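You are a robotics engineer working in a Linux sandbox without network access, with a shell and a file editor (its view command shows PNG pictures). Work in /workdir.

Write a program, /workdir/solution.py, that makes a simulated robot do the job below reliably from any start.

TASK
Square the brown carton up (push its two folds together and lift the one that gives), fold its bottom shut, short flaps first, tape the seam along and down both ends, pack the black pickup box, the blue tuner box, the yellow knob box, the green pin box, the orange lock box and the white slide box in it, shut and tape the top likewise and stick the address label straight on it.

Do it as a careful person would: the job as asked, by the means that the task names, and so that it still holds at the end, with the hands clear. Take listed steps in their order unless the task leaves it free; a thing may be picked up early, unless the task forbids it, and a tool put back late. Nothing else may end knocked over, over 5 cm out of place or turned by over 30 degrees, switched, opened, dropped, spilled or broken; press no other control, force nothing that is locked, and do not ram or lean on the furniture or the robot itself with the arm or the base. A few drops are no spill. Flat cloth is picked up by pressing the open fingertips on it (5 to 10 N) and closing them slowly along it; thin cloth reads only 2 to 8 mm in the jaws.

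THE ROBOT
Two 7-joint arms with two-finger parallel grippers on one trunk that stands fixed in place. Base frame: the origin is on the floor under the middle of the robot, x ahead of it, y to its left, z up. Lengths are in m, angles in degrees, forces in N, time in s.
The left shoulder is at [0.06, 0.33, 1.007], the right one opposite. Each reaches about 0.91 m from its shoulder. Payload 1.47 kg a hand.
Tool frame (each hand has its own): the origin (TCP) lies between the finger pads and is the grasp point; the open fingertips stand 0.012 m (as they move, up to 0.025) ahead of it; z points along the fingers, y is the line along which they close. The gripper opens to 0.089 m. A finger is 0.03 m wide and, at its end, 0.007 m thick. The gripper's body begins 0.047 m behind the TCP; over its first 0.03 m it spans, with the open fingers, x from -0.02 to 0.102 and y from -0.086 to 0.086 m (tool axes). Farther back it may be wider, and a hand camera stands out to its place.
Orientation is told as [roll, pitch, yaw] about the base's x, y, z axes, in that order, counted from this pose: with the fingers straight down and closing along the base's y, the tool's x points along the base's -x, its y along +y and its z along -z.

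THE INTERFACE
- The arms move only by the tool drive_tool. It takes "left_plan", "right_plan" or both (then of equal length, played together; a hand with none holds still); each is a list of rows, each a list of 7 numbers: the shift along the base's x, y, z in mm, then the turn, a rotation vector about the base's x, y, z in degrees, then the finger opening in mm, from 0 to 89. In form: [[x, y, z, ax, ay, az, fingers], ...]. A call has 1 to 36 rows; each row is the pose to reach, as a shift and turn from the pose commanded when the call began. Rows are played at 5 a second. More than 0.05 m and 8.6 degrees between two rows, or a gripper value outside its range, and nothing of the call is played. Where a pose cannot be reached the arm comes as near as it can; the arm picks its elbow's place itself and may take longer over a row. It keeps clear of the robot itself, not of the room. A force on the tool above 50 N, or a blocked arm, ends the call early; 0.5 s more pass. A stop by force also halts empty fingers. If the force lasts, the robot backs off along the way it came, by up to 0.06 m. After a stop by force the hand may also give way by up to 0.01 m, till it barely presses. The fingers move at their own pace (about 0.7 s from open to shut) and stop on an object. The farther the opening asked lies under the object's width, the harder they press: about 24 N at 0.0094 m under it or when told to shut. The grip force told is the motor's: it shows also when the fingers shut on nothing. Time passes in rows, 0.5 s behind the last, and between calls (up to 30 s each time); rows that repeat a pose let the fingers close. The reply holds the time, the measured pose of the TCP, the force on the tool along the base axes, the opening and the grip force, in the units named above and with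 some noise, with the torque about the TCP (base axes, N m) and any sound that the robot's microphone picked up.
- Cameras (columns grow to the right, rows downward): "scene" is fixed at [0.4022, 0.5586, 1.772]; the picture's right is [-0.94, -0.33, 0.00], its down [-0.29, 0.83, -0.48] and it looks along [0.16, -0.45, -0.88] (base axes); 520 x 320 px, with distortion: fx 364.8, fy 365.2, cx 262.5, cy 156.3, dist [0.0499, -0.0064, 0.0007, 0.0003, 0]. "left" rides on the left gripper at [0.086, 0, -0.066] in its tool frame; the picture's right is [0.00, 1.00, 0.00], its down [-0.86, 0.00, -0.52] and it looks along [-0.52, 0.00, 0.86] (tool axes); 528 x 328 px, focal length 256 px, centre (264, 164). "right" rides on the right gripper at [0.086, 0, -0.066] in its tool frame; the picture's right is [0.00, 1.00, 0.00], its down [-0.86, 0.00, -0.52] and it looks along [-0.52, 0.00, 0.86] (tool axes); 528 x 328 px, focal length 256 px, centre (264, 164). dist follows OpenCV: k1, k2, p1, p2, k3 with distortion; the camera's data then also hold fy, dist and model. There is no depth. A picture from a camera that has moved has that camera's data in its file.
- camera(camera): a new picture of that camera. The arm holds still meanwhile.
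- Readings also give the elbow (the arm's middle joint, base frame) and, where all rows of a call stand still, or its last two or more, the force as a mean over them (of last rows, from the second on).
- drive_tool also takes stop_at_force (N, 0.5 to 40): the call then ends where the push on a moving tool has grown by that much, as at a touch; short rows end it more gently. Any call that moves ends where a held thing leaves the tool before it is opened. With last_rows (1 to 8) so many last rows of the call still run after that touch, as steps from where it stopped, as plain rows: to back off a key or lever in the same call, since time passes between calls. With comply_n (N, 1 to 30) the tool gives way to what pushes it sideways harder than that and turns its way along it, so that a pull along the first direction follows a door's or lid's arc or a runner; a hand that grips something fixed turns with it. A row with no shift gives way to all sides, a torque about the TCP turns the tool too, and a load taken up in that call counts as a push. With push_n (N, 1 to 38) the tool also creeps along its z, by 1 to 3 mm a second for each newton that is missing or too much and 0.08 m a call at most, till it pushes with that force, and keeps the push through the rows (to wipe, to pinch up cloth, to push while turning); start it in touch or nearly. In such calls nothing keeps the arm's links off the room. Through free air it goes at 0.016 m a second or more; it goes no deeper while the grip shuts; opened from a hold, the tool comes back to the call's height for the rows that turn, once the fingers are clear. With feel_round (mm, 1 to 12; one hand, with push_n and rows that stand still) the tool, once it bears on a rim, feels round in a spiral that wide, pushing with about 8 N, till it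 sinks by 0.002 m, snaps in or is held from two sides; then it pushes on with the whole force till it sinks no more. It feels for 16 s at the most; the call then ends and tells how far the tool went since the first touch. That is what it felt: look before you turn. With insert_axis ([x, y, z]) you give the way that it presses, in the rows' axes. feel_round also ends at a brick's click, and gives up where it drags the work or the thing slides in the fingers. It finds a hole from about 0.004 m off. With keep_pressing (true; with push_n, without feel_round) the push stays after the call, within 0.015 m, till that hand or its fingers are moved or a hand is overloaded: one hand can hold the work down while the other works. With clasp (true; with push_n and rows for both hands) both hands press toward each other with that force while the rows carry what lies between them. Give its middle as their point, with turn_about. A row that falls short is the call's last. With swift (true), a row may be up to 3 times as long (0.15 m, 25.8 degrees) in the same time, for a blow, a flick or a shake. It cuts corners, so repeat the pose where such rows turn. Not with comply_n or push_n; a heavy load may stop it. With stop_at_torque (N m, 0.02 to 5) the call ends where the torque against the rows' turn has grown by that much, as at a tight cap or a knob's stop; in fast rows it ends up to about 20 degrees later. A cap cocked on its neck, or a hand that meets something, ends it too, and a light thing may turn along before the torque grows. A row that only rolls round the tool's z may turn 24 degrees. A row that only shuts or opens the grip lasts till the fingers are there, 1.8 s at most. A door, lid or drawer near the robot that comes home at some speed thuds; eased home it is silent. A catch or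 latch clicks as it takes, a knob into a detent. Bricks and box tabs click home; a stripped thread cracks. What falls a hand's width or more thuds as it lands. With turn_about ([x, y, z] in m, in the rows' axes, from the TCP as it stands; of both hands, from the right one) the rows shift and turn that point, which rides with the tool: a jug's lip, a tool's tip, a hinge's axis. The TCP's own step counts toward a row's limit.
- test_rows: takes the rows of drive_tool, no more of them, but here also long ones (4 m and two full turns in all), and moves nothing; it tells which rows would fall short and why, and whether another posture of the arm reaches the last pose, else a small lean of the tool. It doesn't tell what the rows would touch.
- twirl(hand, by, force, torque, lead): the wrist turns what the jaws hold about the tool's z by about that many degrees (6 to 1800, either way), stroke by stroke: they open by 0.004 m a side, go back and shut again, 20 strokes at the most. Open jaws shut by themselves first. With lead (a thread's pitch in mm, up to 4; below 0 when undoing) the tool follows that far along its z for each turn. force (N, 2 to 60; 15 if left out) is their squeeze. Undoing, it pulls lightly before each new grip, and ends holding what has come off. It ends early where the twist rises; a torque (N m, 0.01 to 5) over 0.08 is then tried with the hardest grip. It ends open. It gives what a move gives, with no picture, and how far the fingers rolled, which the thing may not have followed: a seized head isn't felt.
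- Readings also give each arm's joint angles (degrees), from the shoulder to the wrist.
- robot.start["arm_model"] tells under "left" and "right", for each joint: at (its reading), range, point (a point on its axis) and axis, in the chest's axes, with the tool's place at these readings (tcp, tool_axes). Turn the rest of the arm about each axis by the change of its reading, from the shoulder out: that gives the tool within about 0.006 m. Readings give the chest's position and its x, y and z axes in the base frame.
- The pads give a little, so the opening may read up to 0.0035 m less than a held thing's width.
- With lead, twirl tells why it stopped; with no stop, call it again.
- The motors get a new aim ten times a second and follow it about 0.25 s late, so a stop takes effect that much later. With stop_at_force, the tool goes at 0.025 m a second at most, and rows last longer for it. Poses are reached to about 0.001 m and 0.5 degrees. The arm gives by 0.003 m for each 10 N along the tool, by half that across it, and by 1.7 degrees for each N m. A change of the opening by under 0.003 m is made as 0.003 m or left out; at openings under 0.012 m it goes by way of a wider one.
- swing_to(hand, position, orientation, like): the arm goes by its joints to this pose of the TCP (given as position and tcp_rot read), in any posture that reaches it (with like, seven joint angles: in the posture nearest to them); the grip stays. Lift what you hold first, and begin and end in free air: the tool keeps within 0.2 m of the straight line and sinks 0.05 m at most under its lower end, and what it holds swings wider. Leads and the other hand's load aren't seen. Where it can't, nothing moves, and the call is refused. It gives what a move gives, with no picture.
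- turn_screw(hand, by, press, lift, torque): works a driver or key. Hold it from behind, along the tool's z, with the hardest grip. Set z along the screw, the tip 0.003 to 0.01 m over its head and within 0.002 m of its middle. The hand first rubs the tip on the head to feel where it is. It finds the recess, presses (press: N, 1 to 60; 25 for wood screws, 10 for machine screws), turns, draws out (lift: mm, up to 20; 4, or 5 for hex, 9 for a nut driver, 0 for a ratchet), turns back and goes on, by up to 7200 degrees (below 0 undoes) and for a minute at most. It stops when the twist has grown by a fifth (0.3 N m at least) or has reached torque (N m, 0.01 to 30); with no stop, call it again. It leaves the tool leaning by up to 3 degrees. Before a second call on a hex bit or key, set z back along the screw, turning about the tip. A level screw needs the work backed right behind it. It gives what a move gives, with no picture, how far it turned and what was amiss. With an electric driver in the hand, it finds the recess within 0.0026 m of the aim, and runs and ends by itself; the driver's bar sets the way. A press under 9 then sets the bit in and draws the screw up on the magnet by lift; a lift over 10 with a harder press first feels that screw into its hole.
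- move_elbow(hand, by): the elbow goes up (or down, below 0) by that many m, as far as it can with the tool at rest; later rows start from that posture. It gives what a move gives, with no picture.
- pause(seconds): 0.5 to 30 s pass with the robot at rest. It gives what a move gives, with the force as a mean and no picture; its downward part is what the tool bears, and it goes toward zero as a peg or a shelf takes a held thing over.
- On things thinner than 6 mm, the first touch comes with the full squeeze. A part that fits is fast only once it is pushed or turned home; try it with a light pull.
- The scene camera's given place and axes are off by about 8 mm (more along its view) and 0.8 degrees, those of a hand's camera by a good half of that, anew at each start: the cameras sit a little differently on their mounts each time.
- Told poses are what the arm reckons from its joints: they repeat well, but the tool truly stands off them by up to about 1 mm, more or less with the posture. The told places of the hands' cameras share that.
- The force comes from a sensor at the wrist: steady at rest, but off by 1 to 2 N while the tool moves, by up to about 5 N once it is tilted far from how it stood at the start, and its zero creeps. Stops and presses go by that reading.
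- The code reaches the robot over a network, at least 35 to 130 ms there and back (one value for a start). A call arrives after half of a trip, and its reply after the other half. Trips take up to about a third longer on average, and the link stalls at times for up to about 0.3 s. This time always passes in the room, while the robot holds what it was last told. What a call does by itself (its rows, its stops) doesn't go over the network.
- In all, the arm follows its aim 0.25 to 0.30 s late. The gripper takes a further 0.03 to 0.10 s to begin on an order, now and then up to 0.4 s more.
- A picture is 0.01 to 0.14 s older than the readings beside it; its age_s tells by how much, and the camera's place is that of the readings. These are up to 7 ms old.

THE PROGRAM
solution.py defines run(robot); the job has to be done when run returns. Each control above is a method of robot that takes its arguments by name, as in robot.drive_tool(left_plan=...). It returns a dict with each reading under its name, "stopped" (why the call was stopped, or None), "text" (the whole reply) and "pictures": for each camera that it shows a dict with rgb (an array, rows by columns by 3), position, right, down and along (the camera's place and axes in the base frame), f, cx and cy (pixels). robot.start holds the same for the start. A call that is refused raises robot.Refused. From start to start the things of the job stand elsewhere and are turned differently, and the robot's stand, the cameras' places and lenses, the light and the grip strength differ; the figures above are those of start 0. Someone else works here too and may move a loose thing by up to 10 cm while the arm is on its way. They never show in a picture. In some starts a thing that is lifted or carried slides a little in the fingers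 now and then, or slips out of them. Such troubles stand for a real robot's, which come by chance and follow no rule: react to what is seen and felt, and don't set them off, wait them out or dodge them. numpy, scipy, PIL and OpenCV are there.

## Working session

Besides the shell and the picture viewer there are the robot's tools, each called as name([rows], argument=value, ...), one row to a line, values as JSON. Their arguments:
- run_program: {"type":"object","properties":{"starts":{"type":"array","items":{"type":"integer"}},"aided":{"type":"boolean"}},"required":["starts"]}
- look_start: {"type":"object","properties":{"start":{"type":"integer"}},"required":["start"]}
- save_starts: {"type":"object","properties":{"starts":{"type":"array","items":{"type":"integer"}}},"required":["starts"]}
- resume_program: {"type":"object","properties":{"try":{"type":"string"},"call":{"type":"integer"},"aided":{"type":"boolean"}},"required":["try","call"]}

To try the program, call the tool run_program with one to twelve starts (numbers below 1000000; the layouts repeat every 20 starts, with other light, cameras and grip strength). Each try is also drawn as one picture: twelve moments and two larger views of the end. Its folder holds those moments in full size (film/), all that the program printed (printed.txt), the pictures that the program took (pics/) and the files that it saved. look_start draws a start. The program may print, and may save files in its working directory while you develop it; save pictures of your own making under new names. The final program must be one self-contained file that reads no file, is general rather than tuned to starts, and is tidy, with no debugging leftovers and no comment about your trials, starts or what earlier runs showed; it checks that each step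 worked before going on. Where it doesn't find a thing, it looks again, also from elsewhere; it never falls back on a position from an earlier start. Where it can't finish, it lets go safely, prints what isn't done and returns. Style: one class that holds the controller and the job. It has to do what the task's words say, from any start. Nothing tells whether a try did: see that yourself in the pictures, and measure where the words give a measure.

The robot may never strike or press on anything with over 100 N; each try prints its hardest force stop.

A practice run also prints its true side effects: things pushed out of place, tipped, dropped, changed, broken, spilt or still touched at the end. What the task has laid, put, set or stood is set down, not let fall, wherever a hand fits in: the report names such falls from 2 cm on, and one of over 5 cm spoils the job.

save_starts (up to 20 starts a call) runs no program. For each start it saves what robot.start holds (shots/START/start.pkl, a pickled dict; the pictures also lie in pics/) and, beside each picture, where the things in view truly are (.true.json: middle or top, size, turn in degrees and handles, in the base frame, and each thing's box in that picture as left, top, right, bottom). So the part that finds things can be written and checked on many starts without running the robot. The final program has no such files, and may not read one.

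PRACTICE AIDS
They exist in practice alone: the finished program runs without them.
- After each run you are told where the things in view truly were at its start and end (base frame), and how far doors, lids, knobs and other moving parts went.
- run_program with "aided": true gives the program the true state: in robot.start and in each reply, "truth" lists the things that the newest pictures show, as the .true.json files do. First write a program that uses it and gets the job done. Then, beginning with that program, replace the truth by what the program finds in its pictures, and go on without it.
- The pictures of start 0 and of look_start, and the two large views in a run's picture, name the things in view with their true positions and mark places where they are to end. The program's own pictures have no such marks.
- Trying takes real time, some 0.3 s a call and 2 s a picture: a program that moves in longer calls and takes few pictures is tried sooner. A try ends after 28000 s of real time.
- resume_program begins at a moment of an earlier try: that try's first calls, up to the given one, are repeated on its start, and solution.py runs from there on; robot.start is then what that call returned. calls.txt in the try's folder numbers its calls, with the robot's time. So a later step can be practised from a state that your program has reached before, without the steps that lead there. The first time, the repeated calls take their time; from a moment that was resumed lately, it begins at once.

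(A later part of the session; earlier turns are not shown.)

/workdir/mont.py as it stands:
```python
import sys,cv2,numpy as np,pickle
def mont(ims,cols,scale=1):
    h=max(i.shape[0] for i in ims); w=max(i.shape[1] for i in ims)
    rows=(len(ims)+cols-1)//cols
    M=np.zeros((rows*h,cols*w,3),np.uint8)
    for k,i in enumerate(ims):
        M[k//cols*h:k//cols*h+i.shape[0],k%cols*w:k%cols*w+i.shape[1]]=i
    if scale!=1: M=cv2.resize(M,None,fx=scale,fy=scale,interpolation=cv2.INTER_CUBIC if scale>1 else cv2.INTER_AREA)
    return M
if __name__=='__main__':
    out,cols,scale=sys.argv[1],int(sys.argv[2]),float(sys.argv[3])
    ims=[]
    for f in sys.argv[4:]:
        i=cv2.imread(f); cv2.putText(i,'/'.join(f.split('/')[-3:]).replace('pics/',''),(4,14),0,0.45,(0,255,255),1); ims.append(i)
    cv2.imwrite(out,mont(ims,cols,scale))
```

View /workdir/v/a.png

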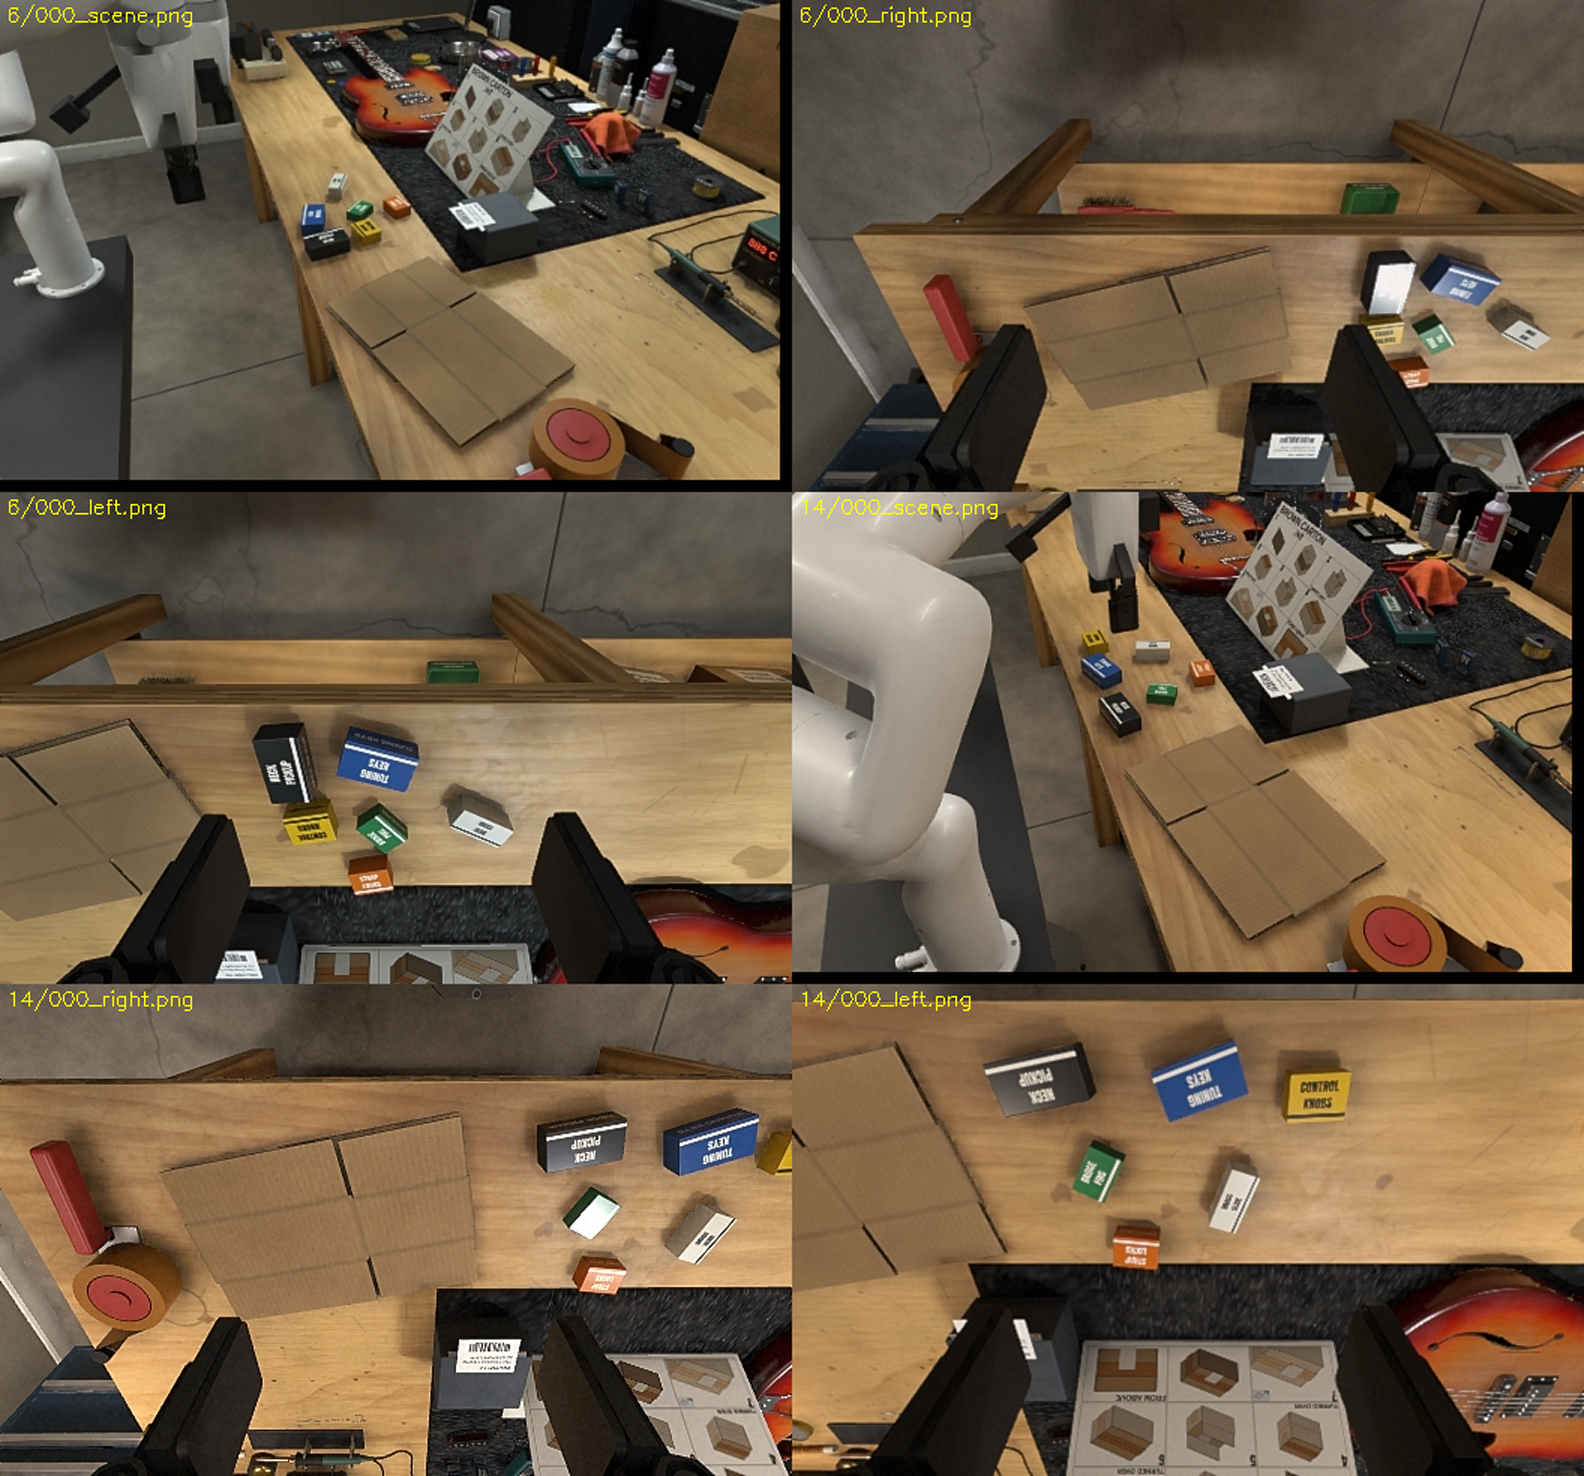

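View /workdir/runs/002_start6/pics/000_scene.png

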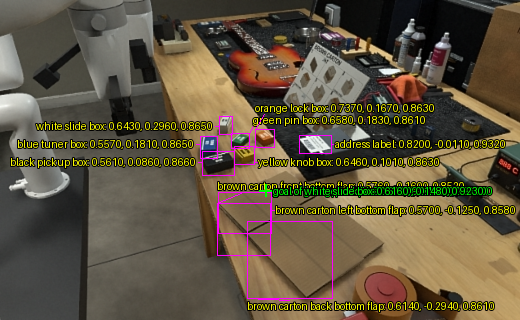

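```bash
cd /workdir; cat > base.py <<'EOF'
import math
import numpy as np
import cv2
from scipy.spatial.transform import Rotation as Rot

DOWN = np.diag([-1.0, 1.0, -1.0])
X, Y, Z = np.eye(3)
CAM_AT = np.array([0.086, 0, -0.066])
CAM_AXES = np.array([[0, 1, 0], [-0.8563, 0, -0.5165], [-0.5165, 0, 0.8563]]).T


def vec(*a):
    return np.array(a, float)


def unit(v):
    v = np.asarray(v, float)
    return v / np.linalg.norm(v)


def turn(axis, deg):
    return Rot.from_rotvec(unit(axis) * math.radians(deg)).as_matrix()


def rpy(r, p, y):
    return Rot.from_euler('xyz', [r, p, y], degrees=True).as_matrix() @ DOWN


def to_rpy(R):
    return Rot.from_matrix(R @ DOWN).as_euler('xyz', degrees=True)


def frame(z, x):
    z = unit(z)
    x = unit(np.asarray(x, float) - np.dot(x, z) * z)
    return np.column_stack([x, np.cross(z, x), z])


def rotvec(R):
    return np.degrees(Rot.from_matrix(R).as_rotvec())


class Base:
    def __init__(self, robot):
        self.robot = robot
        self.last = robot.start
        self.p, self.R, self.g = {}, {}, {}
        for h in ('left', 'right'):
            self.sync(h)
            self.g[h] = min(89.0, self.last[h + '_grip_width'] * 1000)

    def sync(self, h):
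        self.p[h] = np.array(self.last[h + '_position'], float)
        self.R[h] = rpy(*self.last[h + '_tcp_rot'])

    def pos(self, h):
        return np.array(self.last[h + '_position'], float)

    def rot(self, h):
        return rpy(*self.last[h + '_tcp_rot'])

    def force(self, h):
        return np.array(self.last[h + '_ft_force'], float)

    def show(self, tag=''):
        r = self.last
        s = f"[{tag}] t={r['clock']} stop={r.get('stopped')}"
        for h in ('left', 'right'):
            s += f"\n   {h[0]} p={r[h+'_position']} rot={r[h+'_tcp_rot']} F={r[h+'_ft_force']} T={r[h+'_torque']} w={r[h+'_grip_width']} gf={r[h+'_grip_force']} q={r[h+'_joint angles']}"
        extra = [l for l in r['text'].split('\n') if not l.startswith(('left_', 'right_', 'chest', 'clock'))]
        if extra:
            s += '\n   ' + ' | '.join(extra)
        print(s)

    def play(self, paths, **kw):
        """paths: hand -> list of (p, R, opening)."""
        n = max(len(v) for v in paths.values())
        paths = {h: v + [v[-1]] * (n - len(v)) for h, v in paths.items()}
        for k in range(0, n, 36):
            args = {}
            for h, v in paths.items():
                args[h + '_plan'] = [[*map(float, (p - self.p[h]) * 1000), *map(float, rotvec(R @ self.R[h].T)), float(g)] for p, R, g in v[k:k + 36]]
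            self.last = self.robot.drive_tool(**args, **kw)
            for h, v in paths.items():
                self.p[h], self.R[h], self.g[h] = v[k:k + 36][-1]
            if self.last['stopped'] or 'push_n' in kw or 'comply_n' in kw:
                for h in paths:
                    self.sync(h)
            else:
                for h in paths:
                    if np.linalg.norm(self.pos(h) - self.p[h]) > 0.008 or np.linalg.norm(rotvec(self.rot(h) @ self.R[h].T)) > 4:
                        print('   !! off', h, np.round(self.pos(h) - self.p[h], 4), np.round(rotvec(self.rot(h) @ self.R[h].T), 1))
            if self.last['stopped']:
                break
        return self.last

    def line(self, a, b, step=0.04, dstep=8.0, n=None):
        (p0, R0, g0), (p1, R1, g1) = a, b
        rv = rotvec(R1 @ R0.T)
        if n is None:
            n = max(1, math.ceil(np.linalg.norm(p1 - p0) / step), math.ceil(np.linalg.norm(rv) / dstep))
        return [(p0 + (p1 - p0) * k / n, Rot.from_rotvec(np.radians(rv) * k / n).as_matrix() @ R0, g1) for k in range(1, n + 1)]

    def now(self, h):
        return self.p[h], self.R[h], self.g[h]

    def pose(self, h, p=None, R=None, g=None, prev=None):
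        prev = prev or self.now(h)
        return (prev[0] if p is None else np.asarray(p, float), prev[1] if R is None else R, prev[2] if g is None else g)

    def route(self, h, ways, step=0.04, dstep=8.0):
        out, cur = [], self.now(h)
        for w in ways:
            nxt = self.pose(h, *w, prev=cur)
            out += self.line(cur, nxt, step, dstep)
            cur = nxt
        return out

    def go(self, h, p=None, R=None, g=None, step=0.04, dstep=8.0, hold=0, **kw):
        rows = self.route(h, [(p, R, g)], step, dstep)
        return self.play({h: rows + [rows[-1]] * hold}, **kw)

    def via(self, h, ways, step=0.04, dstep=8.0, hold=0, **kw):
        rows = self.route(h, ways, step, dstep)
        return self.play({h: rows + [rows[-1]] * hold}, **kw)

    def both(self, left, right, step=0.04, dstep=8.0, **kw):
        a, b = self.pose('left', *left), self.pose('right', *right)
        n = max(len(self.line(self.now('left'), a, step, dstep)), len(self.line(self.now('right'), b, step, dstep)))
        return self.play({'left': self.line(self.now('left'), a, n=n), 'right': self.line(self.now('right'), b, n=n)}, **kw)

    def shot(self, cam):
        self.last = self.robot.camera(camera=cam)
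        return self.last['pictures'][cam]

    def cam_pose(self, target, dist, az, el):
        """Tool pose whose camera looks at target along azimuth az, el degrees below level."""
        along = turn(Z, az) @ turn(Y, el) @ X
        right = turn(Z, az) @ Y
        C = np.column_stack([right, np.cross(along, right), along])
        R = C @ CAM_AXES.T
        return np.asarray(target) - along * dist - R @ CAM_AT, R
EOF
cat > solution.py <<'EOF'
import os,sys
def run(robot):
    print(os.getcwd(), os.listdir('.'), __file__, os.path.exists('/workdir/base.py'))
    print([a for a in dir(robot) if not a.startswith('_')])
    r=robot.camera(camera='scene')
    print(r['text'])
    print(r.keys())
    for t in r.get('truth',[]): print(t)
EOF
```

```text
(no output)
```

run_program(starts=[0], aided=true)

```text
start 0: the program ran to its end; ended at 0 s after 1 calls; force stops 0; side effects: none; picture: runs/003_start0/film.png
truly, at the start (base frame, m): brown carton middle [0.517, -0.08, 0.852], turned -62.0 degrees; black pickup box middle [0.469, 0.255, 0.866], turned -174.0 degrees; brown carton inside top [0.482, -0.099, 0.923], turned -62.0 degrees; blue tuner box middle [0.467, 0.383, 0.865], turned -179.0 degrees; yellow knob box middle [0.62, 0.334, 0.863], turned 26.0 degrees; green pin box middle [0.602, 0.229, 0.861], turned -17.0 degrees; orange lock box middle [0.621, 0.158, 0.863], turned -105.0 degrees; white slide box middle [0.532, 0.122, 0.865], turned 39.0 degrees; address label middle [0.72, 0.039, 0.932], turned -90.0 degrees; brown carton left bottom flap middle [0.432, -0.086, 0.858], turned to 0.0 degrees (shut 90.0, open 0.0); brown carton front bottom flap middle [0.445, -0.119, 0.852], turned to 0.0 degrees (shut 90.0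, open 0.0); brown carton left wall middle [0.5, -0.049, 0.858], turned to 2.0 degrees (shut 90.0, open 0.0); brown carton back bottom flap middle [0.511, -0.242, 0.861], turned to 0.0 degrees (shut 90.0, open 0.0); brown carton left top flap middle [0.568, -0.013, 0.858], turned to 0.0 degrees (shut 90.0, open 0.0); brown carton back wall middle [0.583, -0.204, 0.861], turned to 178.0 degrees (shut 90.0, open 0.0); brown carton front top flap middle [0.588, -0.042, 0.852], turned to 0.0 degrees (shut 90.0, open 0.0)
truly, at the end (base frame, m): brown carton middle [0.517, -0.08, 0.852], turned -62.0 degrees; black pickup box middle [0.469, 0.255, 0.866], turned -174.0 degrees; brown carton inside top [0.482, -0.099, 0.923], turned -62.0 degrees; blue tuner box middle [0.467, 0.383, 0.865], turned -179.0 degrees; yellow knob box middle [0.62, 0.334, 0.863], turned 26.0 degrees; green pin box middle [0.602, 0.229, 0.861], turned -17.0 degrees; orange lock box middle [0.621, 0.158, 0.863], turned -105.0 degrees; white slide box middle [0.532, 0.122, 0.865], turned 39.0 degrees; address label middle [0.72, 0.039, 0.932], turned -90.0 degrees; brown carton left bottom flap middle [0.432, -0.086, 0.858], turned to 0.0 degrees (shut 90.0, open 0.0); brown carton front bottom flap middle [0.445, -0.119, 0.852], turned to 0.0 degrees (shut 90.0, open 0.0); brown carton left wall middle [0.5, -0.049, 0.858], turned to 2.0 degrees (shut 90.0, open 0.0); brown carton back bottom flap middle [0.511, -0.242, 0.861], turned to 0.0 degrees (shut 90.0, open 0.0); brown carton left top flap middle [0.568, -0.013, 0.858], turned to 0.0 degrees (shut 90.0, open 0.0); brown carton back wall middle [0.583, -0.204, 0.861], turned to 178.0 degrees (shut 90.0, open 0.0); brown carton front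 top flap middle [0.588, -0.042, 0.852], turned to 0.0 degrees (shut 90.0, open 0.0)
truly, parts that move: brown carton left bottom flap turns from 90 (shut) to 0 (open) degrees: 0 at the start, 0 to 0 on the way, 0 at the end; brown carton front bottom flap turns from 90 (shut) to 0 (open) degrees: 0 at the start, 0 to 0 on the way, 0 at the end; brown carton left wall turns from 90 (shut) to 0 (open) degrees: 2 at the start, 2 to 2 on the way, 2 at the end; brown carton back bottom flap turns from 90 (shut) to 0 (open) degrees: 0 at the start, 0 to 0 on the way, 0 at the end; brown carton left top flap turns from 90 (shut) to 0 (open) degrees: 0 at the start, 0 to 0 on the way, 0 at the end; brown carton back wall turns from 90 (shut) to 0 (open) degrees: 178 at the start, 178 to 178 on the way, 178 at the end; brown carton front top flap turns from 90 (shut) to 0 (open) degrees: 0 at the start, 0 to 0 on the way, 0 at the end
_z': [0.85, 0.882]}
{'name': 'brown carton inside', 'top': [0.482, -0.099, 0.923], 'size': [0.198, 0.128], 'yaw': -62.0}
{'name': 'blue tuner box', 'centre': [0.467, 0.383, 0.865], 'size': [0.075, 0.045, 0.03], 'yaw': -179.0, 'tilt': 0, 'foot_top_z': [0.85, 0.88]}
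{'name': 'yellow knob box', 'centre': [0.62, 0.334, 0.863], 'size': [0.052, 0.042, 0.026], 'yaw': 26.0, 'tilt': 0, 'foot_top_z': [0.85, 0.876]}
{'name': 'green pin box', 'centre': [0.602, 0.229, 0.861], 'size': [0.052, 0.036, 0.022], 'yaw': -17.0, 'tilt': 0, 'foot_top_z': [0.85, 0.872]}
{'name': 'orange lock box', 'centre': [0.621, 0.158, 0.863], 'size': [0.05, 0.04, 0.026], 'yaw': -105.0, 'tilt': 0, 'foot_top_z': [0.85, 0.876]}
{'name': 'white slide box', 'centre': [0.532, 0.122, 0.865], 'size': [0.068, 0.03, 0.03], 'yaw': 39.0, 'tilt': 0, 'foot_top_z': [0.85, 0.88]}
{'name': 'address label', 'centre': [0.72, 0.039, 0.932], 'size': [0.076, 0.06, 0.0], 'yaw': -90.0, 'tilt': 0, 'foot_top_z': [0.931, 0.932]}
{'name': 'brown carton left bottom flap', 'centre': [0.432, -0.086, 0.858], 'handles': [[0.418, -0.118, 0.859]], 'moves': 'turns', 'axis': [0.47, -0.88, 0.03], 'pivot': [0.463, -0.069, 0.858], 'now': 0.0, 'shut_open': [90.0, 0.0]}
{'name': 'brown carton front bottom flap', 'centre': [0.445, -0.119, 0.852], 'handles': [[0.405, -0.102, 0.852]], 'moves': 'turns', 'axis': [-0.47, 0.88, 0.0], 'pivot': [0.476, -0.102, 0.852], 'now': 0.0, 'shut_open': [90.0, 0.0]}
{'name': 'brown carton left wall', 'centre': [0.5, -0.049, 0.858], 'moves': 'turns', 'axis': [-0.88, -0.47, 0.0], 'pivot': [0.533, -0.111, 0.859], 'now': 2.0, 'shut_open': [90.0, 0.0]}
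{'name': 'brown carton back bottom flap', 'centre': [0.511, -0.242, 0.861], 'handles': [[0.503, -0.285, 0.861]], 'moves': 'turns', 'axis': [0.47, -0.88, 0.0], 'pivot': [0.542, -0.225, 0.861], 'now': 0.0, 'shut_open': [90.0, 0.0]}
{'name': 'brown carton left top flap', 'centre': [0.568, -0.013, 0.858], 'handles': [[0.592, 0.0, 0.858]], 'moves': 'turns', 'axis': [-0.47, 0.88, -0.03], 'pivot': [0.537, -0.03, 0.858], 'now': 0.0, 'shut_open': [90.0, 0.0]}
{'name': 'brown carton back wall', 'centre': [0.583, -0.204, 0.861], 'moves': 'turns', 'axis': [-0.88, -0.47, 0.0], 'pivot': [0.632, -0.296, 0.859], 'now': 178.0, 'shut_open': [90.0, 0.0]}
{'name': 'brown carton front top flap', 'centre': [0.588, -0.042, 0.852], 'handles': [[0.612, -0.029, 0.852]], 'moves': 'turns', 'axis': [0.47, -0.88, 0.0], 'pivot': [0.557, -0.059, 0.852], 'now': 0.0, 'shut_open': [90.0, 0.0]}
```

```bash
cd /workdir; ls -R runs/003_start0; head -c 2500 runs/003_start0/printed.txt; cat runs/003_start0/calls.txt
```

```text
runs/003_start0:
calls.txt
film
film.png
pics
printed.txt
solution.py

runs/003_start0/film:
00_0s.png
01_0s.png
02_0s.png
03_0s.png
04_0s.png
05_0s.png
06_0s.png
07_0s.png
08_0s.png
09_0s.png
10_0s.png
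11_0s.png

runs/003_start0/pics:
000_left.json
000_left.png
000_right.json
000_right.png
000_scene.json
000_scene.png
001_scene.json
001_scene.png
/workdir/runs/003_start0 ['.link', 'solution.py', 'printed.txt', 'pics'] solution.py True
['Refused', 'start']
taken
dict_keys(['stopped', 'text', 'taken', 'truth', 'pictures'])
{'name': 'brown carton', 'centre': [0.517, -0.08, 0.852], 'size': [0.21, 0.091, 0.004], 'yaw': -62.0, 'tilt': 0, 'foot_top_z': [0.85, 0.853]}
{'name': 'black pickup box', 'centre': [0.469, 0.255, 0.866], 'size': [0.08, 0.045, 0.032], 'yaw': -174.0, 'tilt': 0, 'foot_top_z': [0.85, 0.882]}
{'name': 'brown carton inside', 'top': [0.482, -0.099, 0.923], 'size': [0.198, 0.128], 'yaw': -62.0}
{'name': 'blue tuner box', 'centre': [0.467, 0.383, 0.865], 'size': [0.075, 0.045, 0.03], 'yaw': -179.0, 'tilt': 0, 'foot_top_z': [0.85, 0.88]}
{'name': 'yellow knob box', 'centre': [0.62, 0.334, 0.863], 'size': [0.052, 0.042, 0.026], 'yaw': 26.0, 'tilt': 0, 'foot_top_z': [0.85, 0.876]}
{'name': 'green pin box', 'centre': [0.602, 0.229, 0.861], 'size': [0.052, 0.036, 0.022], 'yaw': -17.0, 'tilt': 0, 'foot_top_z': [0.85, 0.872]}
{'name': 'orange lock box', 'centre': [0.621, 0.158, 0.863], 'size': [0.05, 0.04, 0.026], 'yaw': -105.0, 'tilt': 0, 'foot_top_z': [0.85, 0.876]}
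{'name': 'white slide box', 'centre': [0.532, 0.122, 0.865], 'size': [0.068, 0.03, 0.03], 'yaw': 39.0, 'tilt': 0, 'foot_top_z': [0.85, 0.88]}
{'name': 'address label', 'centre': [0.72, 0.039, 0.932], 'size': [0.076, 0.06, 0.0], 'yaw': -90.0, 'tilt': 0, 'foot_top_z': [0.931, 0.932]}
{'name': 'brown carton left bottom flap', 'centre': [0.432, -0.086, 0.858], 'handles': [[0.418, -0.118, 0.859]], 'moves': 'turns', 'axis': [0.47, -0.88, 0.03], 'pivot': [0.463, -0.069, 0.858], 'now': 0.0, 'shut_open': [90.0, 0.0]}
{'name': 'brown carton front bottom flap', 'centre': [0.445, -0.119, 0.852], 'handles': [[0.405, -0.102, 0.852]], 'moves': 'turns', 'axis': [-0.47, 0.88, 0.0], 'pivot': [0.476, -0.102, 0.852], 'now': 0.0, 'shut_open': [90.0, 0.0]}
{'name': 'brown carton left wall', 'centre': [0.5, -0.049, 0.858], 'moves': 'turns', 'axis': [-0.88, -0.47, 0.0], 'pivot': [0.533, -0.111, 0.859], 'now': 2.0, 'shut_open': [90.0, 0.0]}
{'name': 'brown carton back bottom flap', 'centre': [0.511, -0.242, 0.861], 'handles': [[0.503, -0.285, 0.861]], 'moves': 'turns', 'axis': [0.47, -0.88, 0.0], 'pivot': [0.542, -0.225, 0.861], 'now': 0.0, 'shut_open': [90.0, 0.0]}
{'name': 'brown carton left top flap', 'centre': [0.568, -0.013, 0.858], 'handles': [[0.592, 0.0, 0.858]], 'moves': 'turns', 'axis': [-0.47, 0.88, -0.03], 'pivot': [0.537, -0.03, 0.858], 'now': 01 0.0 s camera
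```

```bash
cd /workdir; python3 - <<'EOF'
s=open('base.py').read()
s=s.replace("""        self.last = self.robot.camera(camera=cam)
        return self.last['pictures'][cam]
""","""        r = self.robot.camera(camera=cam)
        self.truth = {t['name']: t for t in r.get('truth', [])}
        return r['pictures'][cam]
""")
open('base.py','w').write(s)
EOF
cat > solution.py <<'EOF'
import sys; sys.path.insert(0,'/workdir')
from base import *
def run(robot):
    b=Base(robot)
    for tgt,d,az,el in [((0.82,0.2,0.96),0.28,0,45),((0.80,0.2,0.92),0.19,0,45),((0.86,0.2,1.0),0.19,0,45),((0.72,0.039,0.93),0.2,-10,55),((0.72,0.039,0.92),0.22,-50,40)]:
        p,R=b.cam_pose(tgt,d,az,el)
        print(np.round(p,3),np.round(to_rpy(R)))
        r=b.go('left',p,R); b.show(); print(list(r['pictures']))
        b.shot('left')
    b.go('left',(0.4,0.3,1.15),DOWN)
    for tgt,d,az,el in [((0.55,-0.42,0.87),0.3,0,80),((0.62,-0.42,0.87),0.2,0,80),((0.64,-0.42,0.87),0.2,-60,50),((0.55,-0.42,0.87),0.3,-80,45),((0.64,-0.42,0.87),0.2,60,55),((0.5,-0.42,0.87),0.22,0,85)]:
        p,R=b.cam_pose(tgt,d,az,el)
        print(np.round(p,3),np.round(to_rpy(R)))
        r=b.go('right',p,R); b.show()
        b.shot('right')
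EOF
```

```text
(no output)
```

run_program(starts=[0])

```text
start 0: the program ran to its end; ended at 31 s after 23 calls; force stops 0; side effects: none; picture: runs/004_start0/film.png
truly, at the start (base frame, m): brown carton middle [0.517, -0.08, 0.852], turned -62.0 degrees; black pickup box middle [0.469, 0.255, 0.866], turned -174.0 degrees; brown carton inside top [0.482, -0.099, 0.923], turned -62.0 degrees; blue tuner box middle [0.467, 0.383, 0.865], turned -179.0 degrees; yellow knob box middle [0.62, 0.334, 0.863], turned 26.0 degrees; green pin box middle [0.602, 0.229, 0.861], turned -17.0 degrees; orange lock box middle [0.621, 0.158, 0.863], turned -105.0 degrees; white slide box middle [0.532, 0.122, 0.865], turned 39.0 degrees; address label middle [0.72, 0.039, 0.932], turned -90.0 degrees; brown carton left bottom flap middle [0.432, -0.086, 0.858], turned to 0.0 degrees (shut 90.0, open 0.0); brown carton front bottom flap middle [0.445, -0.119, 0.852], turned to 0.0 degrees (shut 90.0, open 0.0); brown carton left wall middle [0.5, -0.049, 0.858], turned to 2.0 degrees (shut 90.0, open 0.0); brown carton back bottom flap middle [0.511, -0.242, 0.861], turned to 0.0 degrees (shut 90.0, open 0.0); brown carton left top flap middle [0.568, -0.013, 0.858], turned to 0.0 degrees (shut 90.0, open 0.0); brown carton back wall middle [0.583, -0.204, 0.861], turned to 178.0 degrees (shut 90.0, open 0.0); brown carton front top flap middle [0.588, -0.042, 0.852], turned to 0.0 degrees (shut 90.0, open 0.0)
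truly, at the end (base frame, m): brown carton middle [0.517, -0.08, 0.852], turned -62.0 degrees; black pickup box middle [0.469, 0.255, 0.866], turned -174.0 degrees; brown carton inside top [0.482, -0.099, 0.923], turned -62.0 degrees; blue tuner box middle [0.467, 0.383, 0.865], turned -179.0 degrees; yellow knob box middle [0.62, 0.334, 0.863], turned 26.0 degrees; green pin box middle [0.602, 0.229, 0.861], turned -17.0 degrees; orange lock box middle [0.621, 0.158, 0.863], turned -105.0 degrees; white slide box middle [0.532, 0.122, 0.865], turned 39.0 degrees; address label middle [0.72, 0.039, 0.932], turned -90.0 degrees; red tape gun middle [0.598, -0.415, 0.879], turned 12.0 degrees; brown carton back bottom flap middle [0.511, -0.242, 0.861], turned to 0.0 degrees (shut 90.0, open 0.0); brown carton back wall middle [0.583, -0.204, 0.861], turned to 178.0 degrees (shut 90.0, open 0.0); brown carton back top flap middle [0.654, -0.165, 0.861], turned to 0.0 degrees (shut 90.0, open 0.0); brown carton front bottom flap middle [0.445, -0.119, 0.852], turned to 0.0 degrees (shut 90.0, open 0.0); brown carton left bottom flap middle [0.432, -0.086, 0.858], turned to 0.0 degrees (shut 90.0, open 0.0); brown carton left wall middle [0.5, -0.049, 0.858], turned to 2.0 degrees (shut 90.0, open 0.0)
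truly, parts that move: brown carton left bottom flap turns from 90 (shut) to 0 (open) degrees: 0 at the start, 0 to 0 on the way, 0 at the end; brown carton front bottom flap turns from 90 (shut) to 0 (open) degrees: 0 at the start, 0 to 0 on the way, 0 at the end; brown carton left wall turns from 90 (shut) to 0 (open) degrees: 2 at the start, 2 to 2 on the way, 2 at the end; brown carton back bottom flap turns from 90 (shut) to 0 (open) degrees: 0 at the start, 0 to 0 on the way, 0 at the end; brown carton left top flap turns from 90 (shut) to 0 (open) degrees: 0 at the start, 0 to 0 on the way, 0 at the end; brown carton back wall turns from 90 (shut) to 0 (open) degrees: 178 at the start, 178 to 178 on the way, 178 at the end; brown carton front top flap turns from 90 (shut) to 0 (open) degrees: 0 at the start, 0 to 0 on the way, 0 at the end; brown carton back top flap turns from 90 (shut) to 0 (open) degrees: 0 at the start, 0 to 0 on the way, 0 at the end
 0. 21.  0.]
[] t=20.7 stop=None
   l p=[0.3564, 0.3003, 1.0908] rot=[0.1, 0.0, -0.1] F=[0.2, 0.1, -0.2] T=[-0.02, 0.03, 0.0] w=0.0887 gf=0.1 q=[-99.6, 57.8, 139.6, 124.5, -34.4, 103.4, -133.0]
   r p=[0.6416, -0.4193, 0.9744] rot=[0.0, 21.2, -0.2] F=[0.4, 0.3, 0.2] T=[-0.02, 0.05, 0.0] w=0.0887 gf=0.1 q=[157.7, -68.9, -91.5, 26.5, -76.2, 129.1, -172.8]
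   right joints allow a turn about the tool's z of: [350.0, 0.0]
[ 0.623 -0.391  0.971] [ -0.  -9. -60.]
[] t=23.1 stop=None
   l p=[0.3562, 0.2998, 1.091] rot=[0.1, 0.0, -0.1] F=[-0.2, -0.3, -0.1] T=[0.03, -0.03, 0.0] w=0.0887 gf=0.1 q=[-99.5, 57.8, 139.6, 124.5, -34.3, 103.4, -133.0]
   r p=[0.623, -0.3911, 0.9709] rot=[0.1, -8.9, -59.9] F=[0.2, -0.8, 0.1] T=[0.11, 0.01, 0.02] w=0.0887 gf=0.1 q=[118.4, -68.7, -77.2, 93.8, -76.6, 101.4, -85.1]
   right joints allow a turn about the tool's z of: [280.0, -90.0]
[ 0.53  -0.309  1.039] [ -0. -14. -80.]
[] t=24.6 stop=None
   l p=[0.3562, 0.2999, 1.0909] rot=[0.1, 0.0, -0.1] F=[-0.1, -0.1, -0.2] T=[0.01, -0.01, 0.01] w=0.0887 gf=0.0 q=[-99.5, 57.8, 139.6, 124.5, -34.3, 103.4, -132.9]
   r p=[0.5304, -0.3092, 1.0383] rot=[0.0, -13.8, -80.0] F=[0.5, -1.0, 0.4] T=[0.12, 0.07, 0.0] w=0.0887 gf=0.0 q=[117.1, -57.6, -68.2, 103.2, -64.0, 109.2, -52.6]
   right joints allow a turn about the tool's z of: [250.0, -130.0]
[ 0.628 -0.441  0.974] [-0. -4. 60.]
   !! off right [-0.0213  0.0291  0.014 ] [ -0.5  -2.6 -30.6]
[] t=28.2 stop=None
   l p=[0.3562, 0.2998, 1.0909] rot=[0.1, 0.0, -0.1] F=[-0.2, -0.1, -0.2] T=[0.01, -0.03, 0.0] w=0.0887 gf=0.0 q=[-99.5, 57.8, 139.6, 124.5, -34.4, 103.4, -132.9]
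   r p=[0.6065, -0.412, 0.9878] rot=[-2.2, -5.4, 29.6] F=[-0.1, -0.5, 0.0] T=[0.07, -0.02, 0.0] w=0.0887 gf=0.0 q=[117.1, -85.6, -61.1, 95.3, -85.1, 113.0, -175.3]
   right hand out of reach, approached as far as the arm can: row 15 (row 15: joint 7 at its end (1 is at the shoulder); short by 0.009 m and 7.0 degrees) | right joints allow a turn about the tool's z of: [350.0, 0.0]
[ 0.529 -0.42   0.992] [ 0. 26.  0.]
   !! off right [-0.0213  0.0289  0.0147] [-17.9  -1.  -25.1]
[] t=30.9 stop=None
   l p=[0.3562, 0.3, 1.0909] rot=[0.1, 0.0, -0.1] F=[-0.1, 0.0, 0.0] T=[0.0, -0.01, 0.0] w=0.0887 gf=0.1 q=[-99.5, 57.9, 139.6, 124.5, -34.4, 103.4, -132.9]
   r p=[0.5077, -0.3911, 1.0068] rot=[-18.2, 20.1, -32.5] F=[0.2, 0.2, -0.1] T=[0.0, 0.04, 0.0] w=0.0887 gf=0.2 q=[126.6, -72.1, -70.8, 79.7, -61.1, 135.8, -110.8]
   right joints allow a turn about the tool's z of: [320.0, -70.0]
```

```bash
cd /workdir; ls runs/004_start0/pics/*.png; head -30 runs/004_start0/printed.txt | cut -c1-250; python3 mont.py v/a.png 2 1.5 runs/004_start0/pics/00[1-5]_left.png;  python3 mont.py v/b.png 2 1.5 runs/004_start0/pics/0{06,07,08,09,10,11}_right.png
```

```text
runs/004_start0/pics/000_left.png
runs/004_start0/pics/000_right.png
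runs/004_start0/pics/000_scene.png
runs/004_start0/pics/002_left.png
runs/004_start0/pics/004_left.png
runs/004_start0/pics/007_left.png
runs/004_start0/pics/009_left.png
runs/004_start0/pics/012_left.png
runs/004_start0/pics/016_right.png
runs/004_start0/pics/018_right.png
runs/004_start0/pics/020_right.png
runs/004_start0/pics/023_right.png
runs/004_start0/pics/025_right.png
runs/004_start0/pics/028_right.png
[0.721 0.2   1.115] [  0. -14.   0.]
[] t=3.4 stop=None
   l p=[0.7214, 0.1999, 1.1158] rot=[-0.1, -13.9, -0.1] F=[0.1, 0.0, -0.1] T=[0.0, 0.01, -0.01] w=0.0887 gf=0.1 q=[25.0, 37.3, -26.9, 46.7, 14.9, 84.8, -174.6]
   r p=[0.3779, -0.1034, 1.0947] rot=[0.0, 0.0, 0.0] F=[0.0, -0.3, -0.1] T=[0.04, 0.0, -0.02] w=0.0887 gf=0.0 q=[49.6, -17.3, -11.8, 113.2, -3.5, 83.7, -141.2]
   left joints allow a turn about the tool's z of: [0.0, -360.0]
[]
[0.765 0.2   1.011] [  0. -14.   0.]
[] t=4.8 stop=None
   l p=[0.7644, 0.2003, 1.0107] rot=[-0.1, -13.8, -0.1] F=[0.0, 0.1, -0.6] T=[-0.01, -0.02, 0.0] w=0.0887 gf=0.0 q=[23.4, 44.2, -24.1, 52.9, 15.6, 71.9, -175.6]
   r p=[0.3781, -0.1035, 1.0947] rot=[0.0, 0.0, 0.0] F=[0.3, -0.2, 0.1] T=[0.03, 0.05, 0.0] w=0.0887 gf=0.1 q=[49.6, -17.3, -11.8, 113.2, -3.5, 83.7, -141.2]
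   left joints allow a turn about the tool's z of: [0.0, -360.0]
[]
[0.825 0.2   1.091] [  0. -14.   0.]
   !! off left [-0.0447 -0.0005 -0.0578] [-0.1 -0.1 -0.1]
[] t=5.9 stop=None
   l p=[0.7803, 0.1995, 1.0331] rot=[-0.1, -14.0, -0.1] F=[-0.1, 0.0, -0.2] T=[0.01, -0.02, 0.0] w=0.0887 gf=0.1 q=[15.4, 58.6, -21.7, 21.8, 17.1, 87.0, -172.9]
   r p=[0.3779, -0.1034, 1.0947] rot=[0.0, 0.0, 0.0] F=[0.3, -0.2, 0.2] T=[0.04, 0.04, 0.0] w=0.0887 gf=0.1 q=[49.6, -17.3, -11.8, 113.2, -3.5, 83.7, -141.2]
   left hand out of reach, approached as far as the arm can: row 1 (row 1: the arm is stretched; short by 0.007 m and 0.0 degrees) | left joints allow a turn about the tool's z of: [0.0, -350.0]
[]
[0.696 0.043 1.034] [  0.  -4. -10.]
   !! off left [-0.0435  0.0011 -0.0589] [ 0.2 -0.  -0.1]
[] t=8.7 stop=None
   l p=[0.6524, 0.0443, 0.9749] rot=[0.2, -3.9, -10.1] F=[-0.1, -0.1, 0.0] T=[0.02, -0.01, 0.0] w=0.0887 gf=0.0 q=[36.4, 36.9, -16.2, 66.2, 8.9, 74.4, -168.6]
   r p=[0.3779, -0.1034, 1.0948] rot=[0.0, 0.0, 0.0] F=[0.2, -0.2, -0.1] T=[0.04, 0.03, -0.01] w=0.0887 gf=0.1 q=[49.6, -17.3, -11.8, 113.2, -3.5, 83.7, -141.2]
   left joints allow a turn about the tool's z of: [10.0, -360.0]
[]
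[0.678 0.089 1.027] [  0. -19. -50.]
   !! off left [-0.0445 -0.0003 -0.0594] [-0.1  0.1  0.2]
[] t=11.3 stop=None
   l p=[0.6332, 0.0891, 0.9674] rot=[-0.1, -18.9, -49.8] F=[-0.2, 0.1, 0.4] T=[0.0, -0.02, 0.0] w=0.0887 gf=0.0 q=[-39.8, 58.9, 89.2, 95.5, -60.6, 67.7, -175.0][ WARN:0@0.005] global loadsave.cpp:275 findDecoder imread_('runs/004_start0/pics/006_right.png'): can't open/read file: check file path/integrity
[ WARN:0@0.006] global loadsave.cpp:275 findDecoder imread_('runs/004_start0/pics/007_right.png'): can't open/read file: check file path/integrity
[ WARN:0@0.006] global loadsave.cpp:275 findDecoder imread_('runs/004_start0/pics/008_right.png'): can't open/read file: check file path/integrity
[ WARN:0@0.006] global loadsave.cpp:275 findDecoder imread_('runs/004_start0/pics/009_right.png'): can't open/read file: check file path/integrity
[ WARN:0@0.006] global loadsave.cpp:275 findDecoder imread_('runs/004_start0/pics/010_right.png'): can't open/read file: check file path/integrity
[ WARN:0@0.006] global loadsave.cpp:275 findDecoder imread_('runs/004_start0/pics/011_right.png'): can't open/read file: check file path/integrity
Traceback (most recent call last):
  File "/workdir/mont.py", line 15, in <module>
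    cv2.imwrite(out,mont(ims,cols,scale))
                    ~~~~^^^^^^^^^^^^^^^^
  File "/workdir/mont.py", line 3, in mont
    h=max(i.shape[0] for i in ims); w=max(i.shape[1] for i in ims)
  File "/workdir/mont.py", line 3, in <genexpr>
    h=max(i.shape[0] for i in ims); w=max(i.shape[1] for i in ims)
          ^^^^^^^
AttributeError: 'NoneType' object has no attribute 'shape'
```

View /workdir/v/a.png

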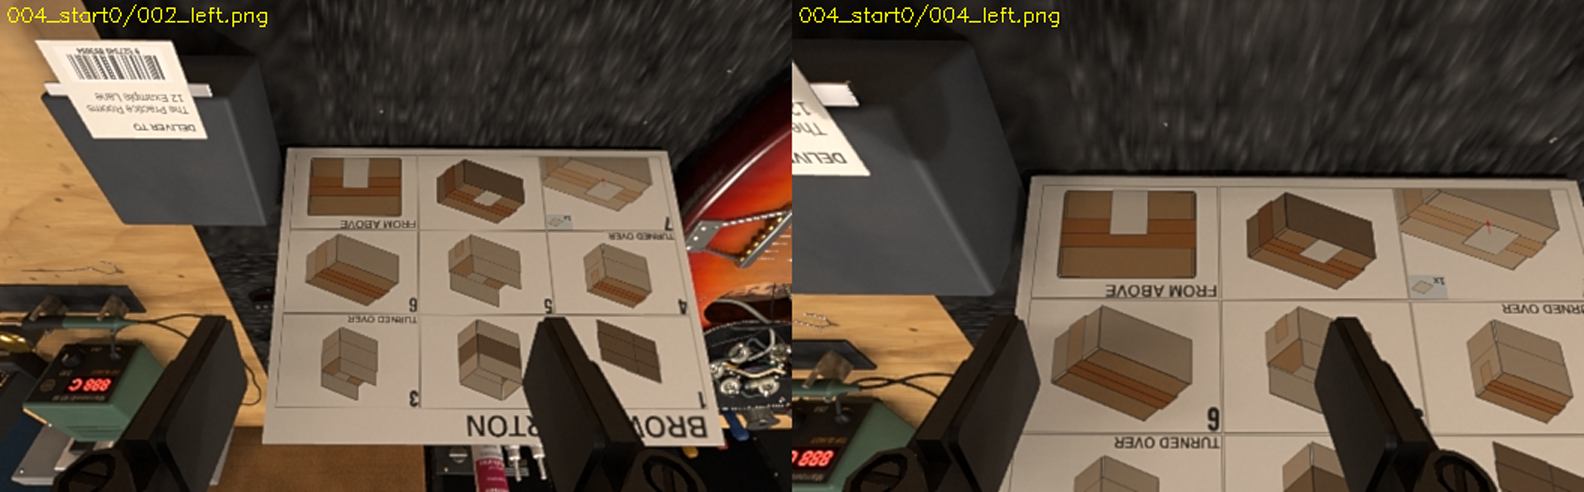

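View /workdir/v/b.png

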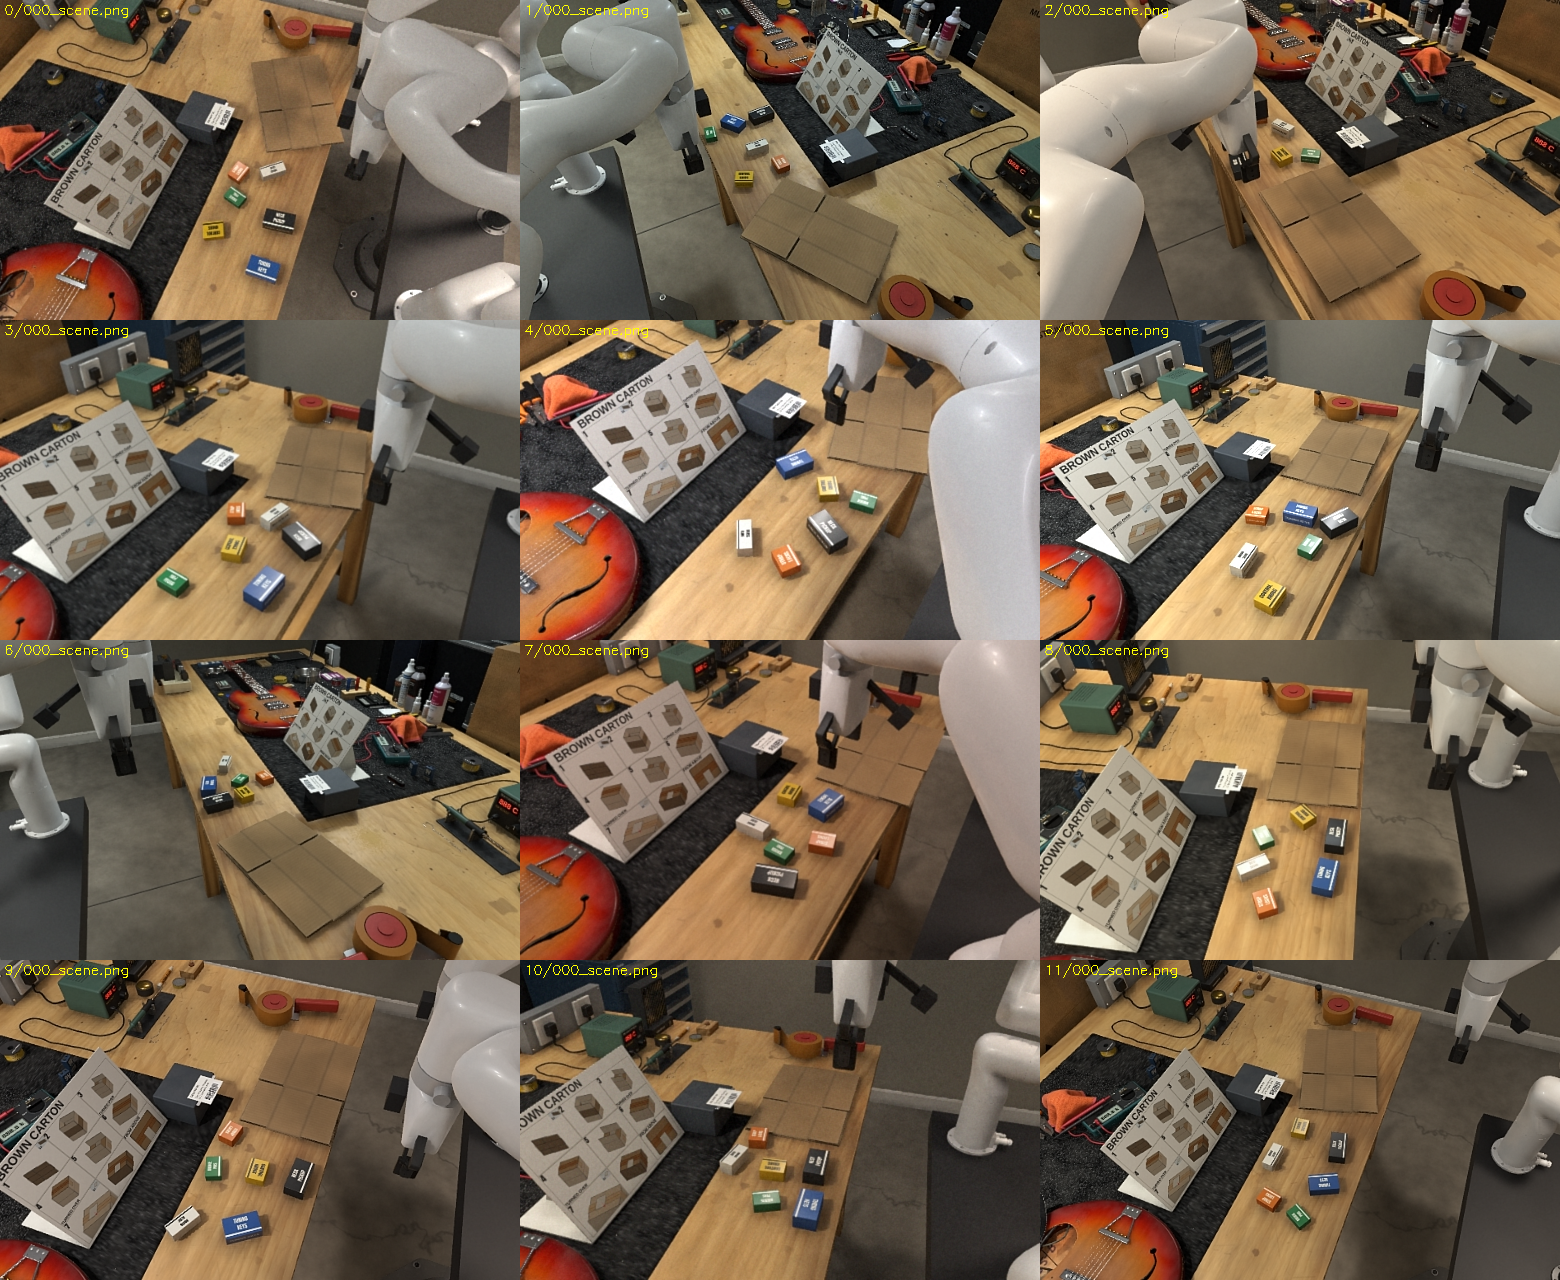

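```bash
cd /workdir; python3 - <<'EOF'
import cv2
from mont import mont
a=cv2.imread('runs/004_start0/pics/002_left.png')[90:305,165:490][::-1,::-1]
cv2.imwrite('v/a.png',cv2.resize(a,None,fx=4,fy=4,interpolation=cv2.INTER_CUBIC))
EOF
python3 mont.py v/b.png 2 1.5 runs/004_start0/pics/0{16,18,20,23,25,28}_right.png
```

```text
(no output)
```

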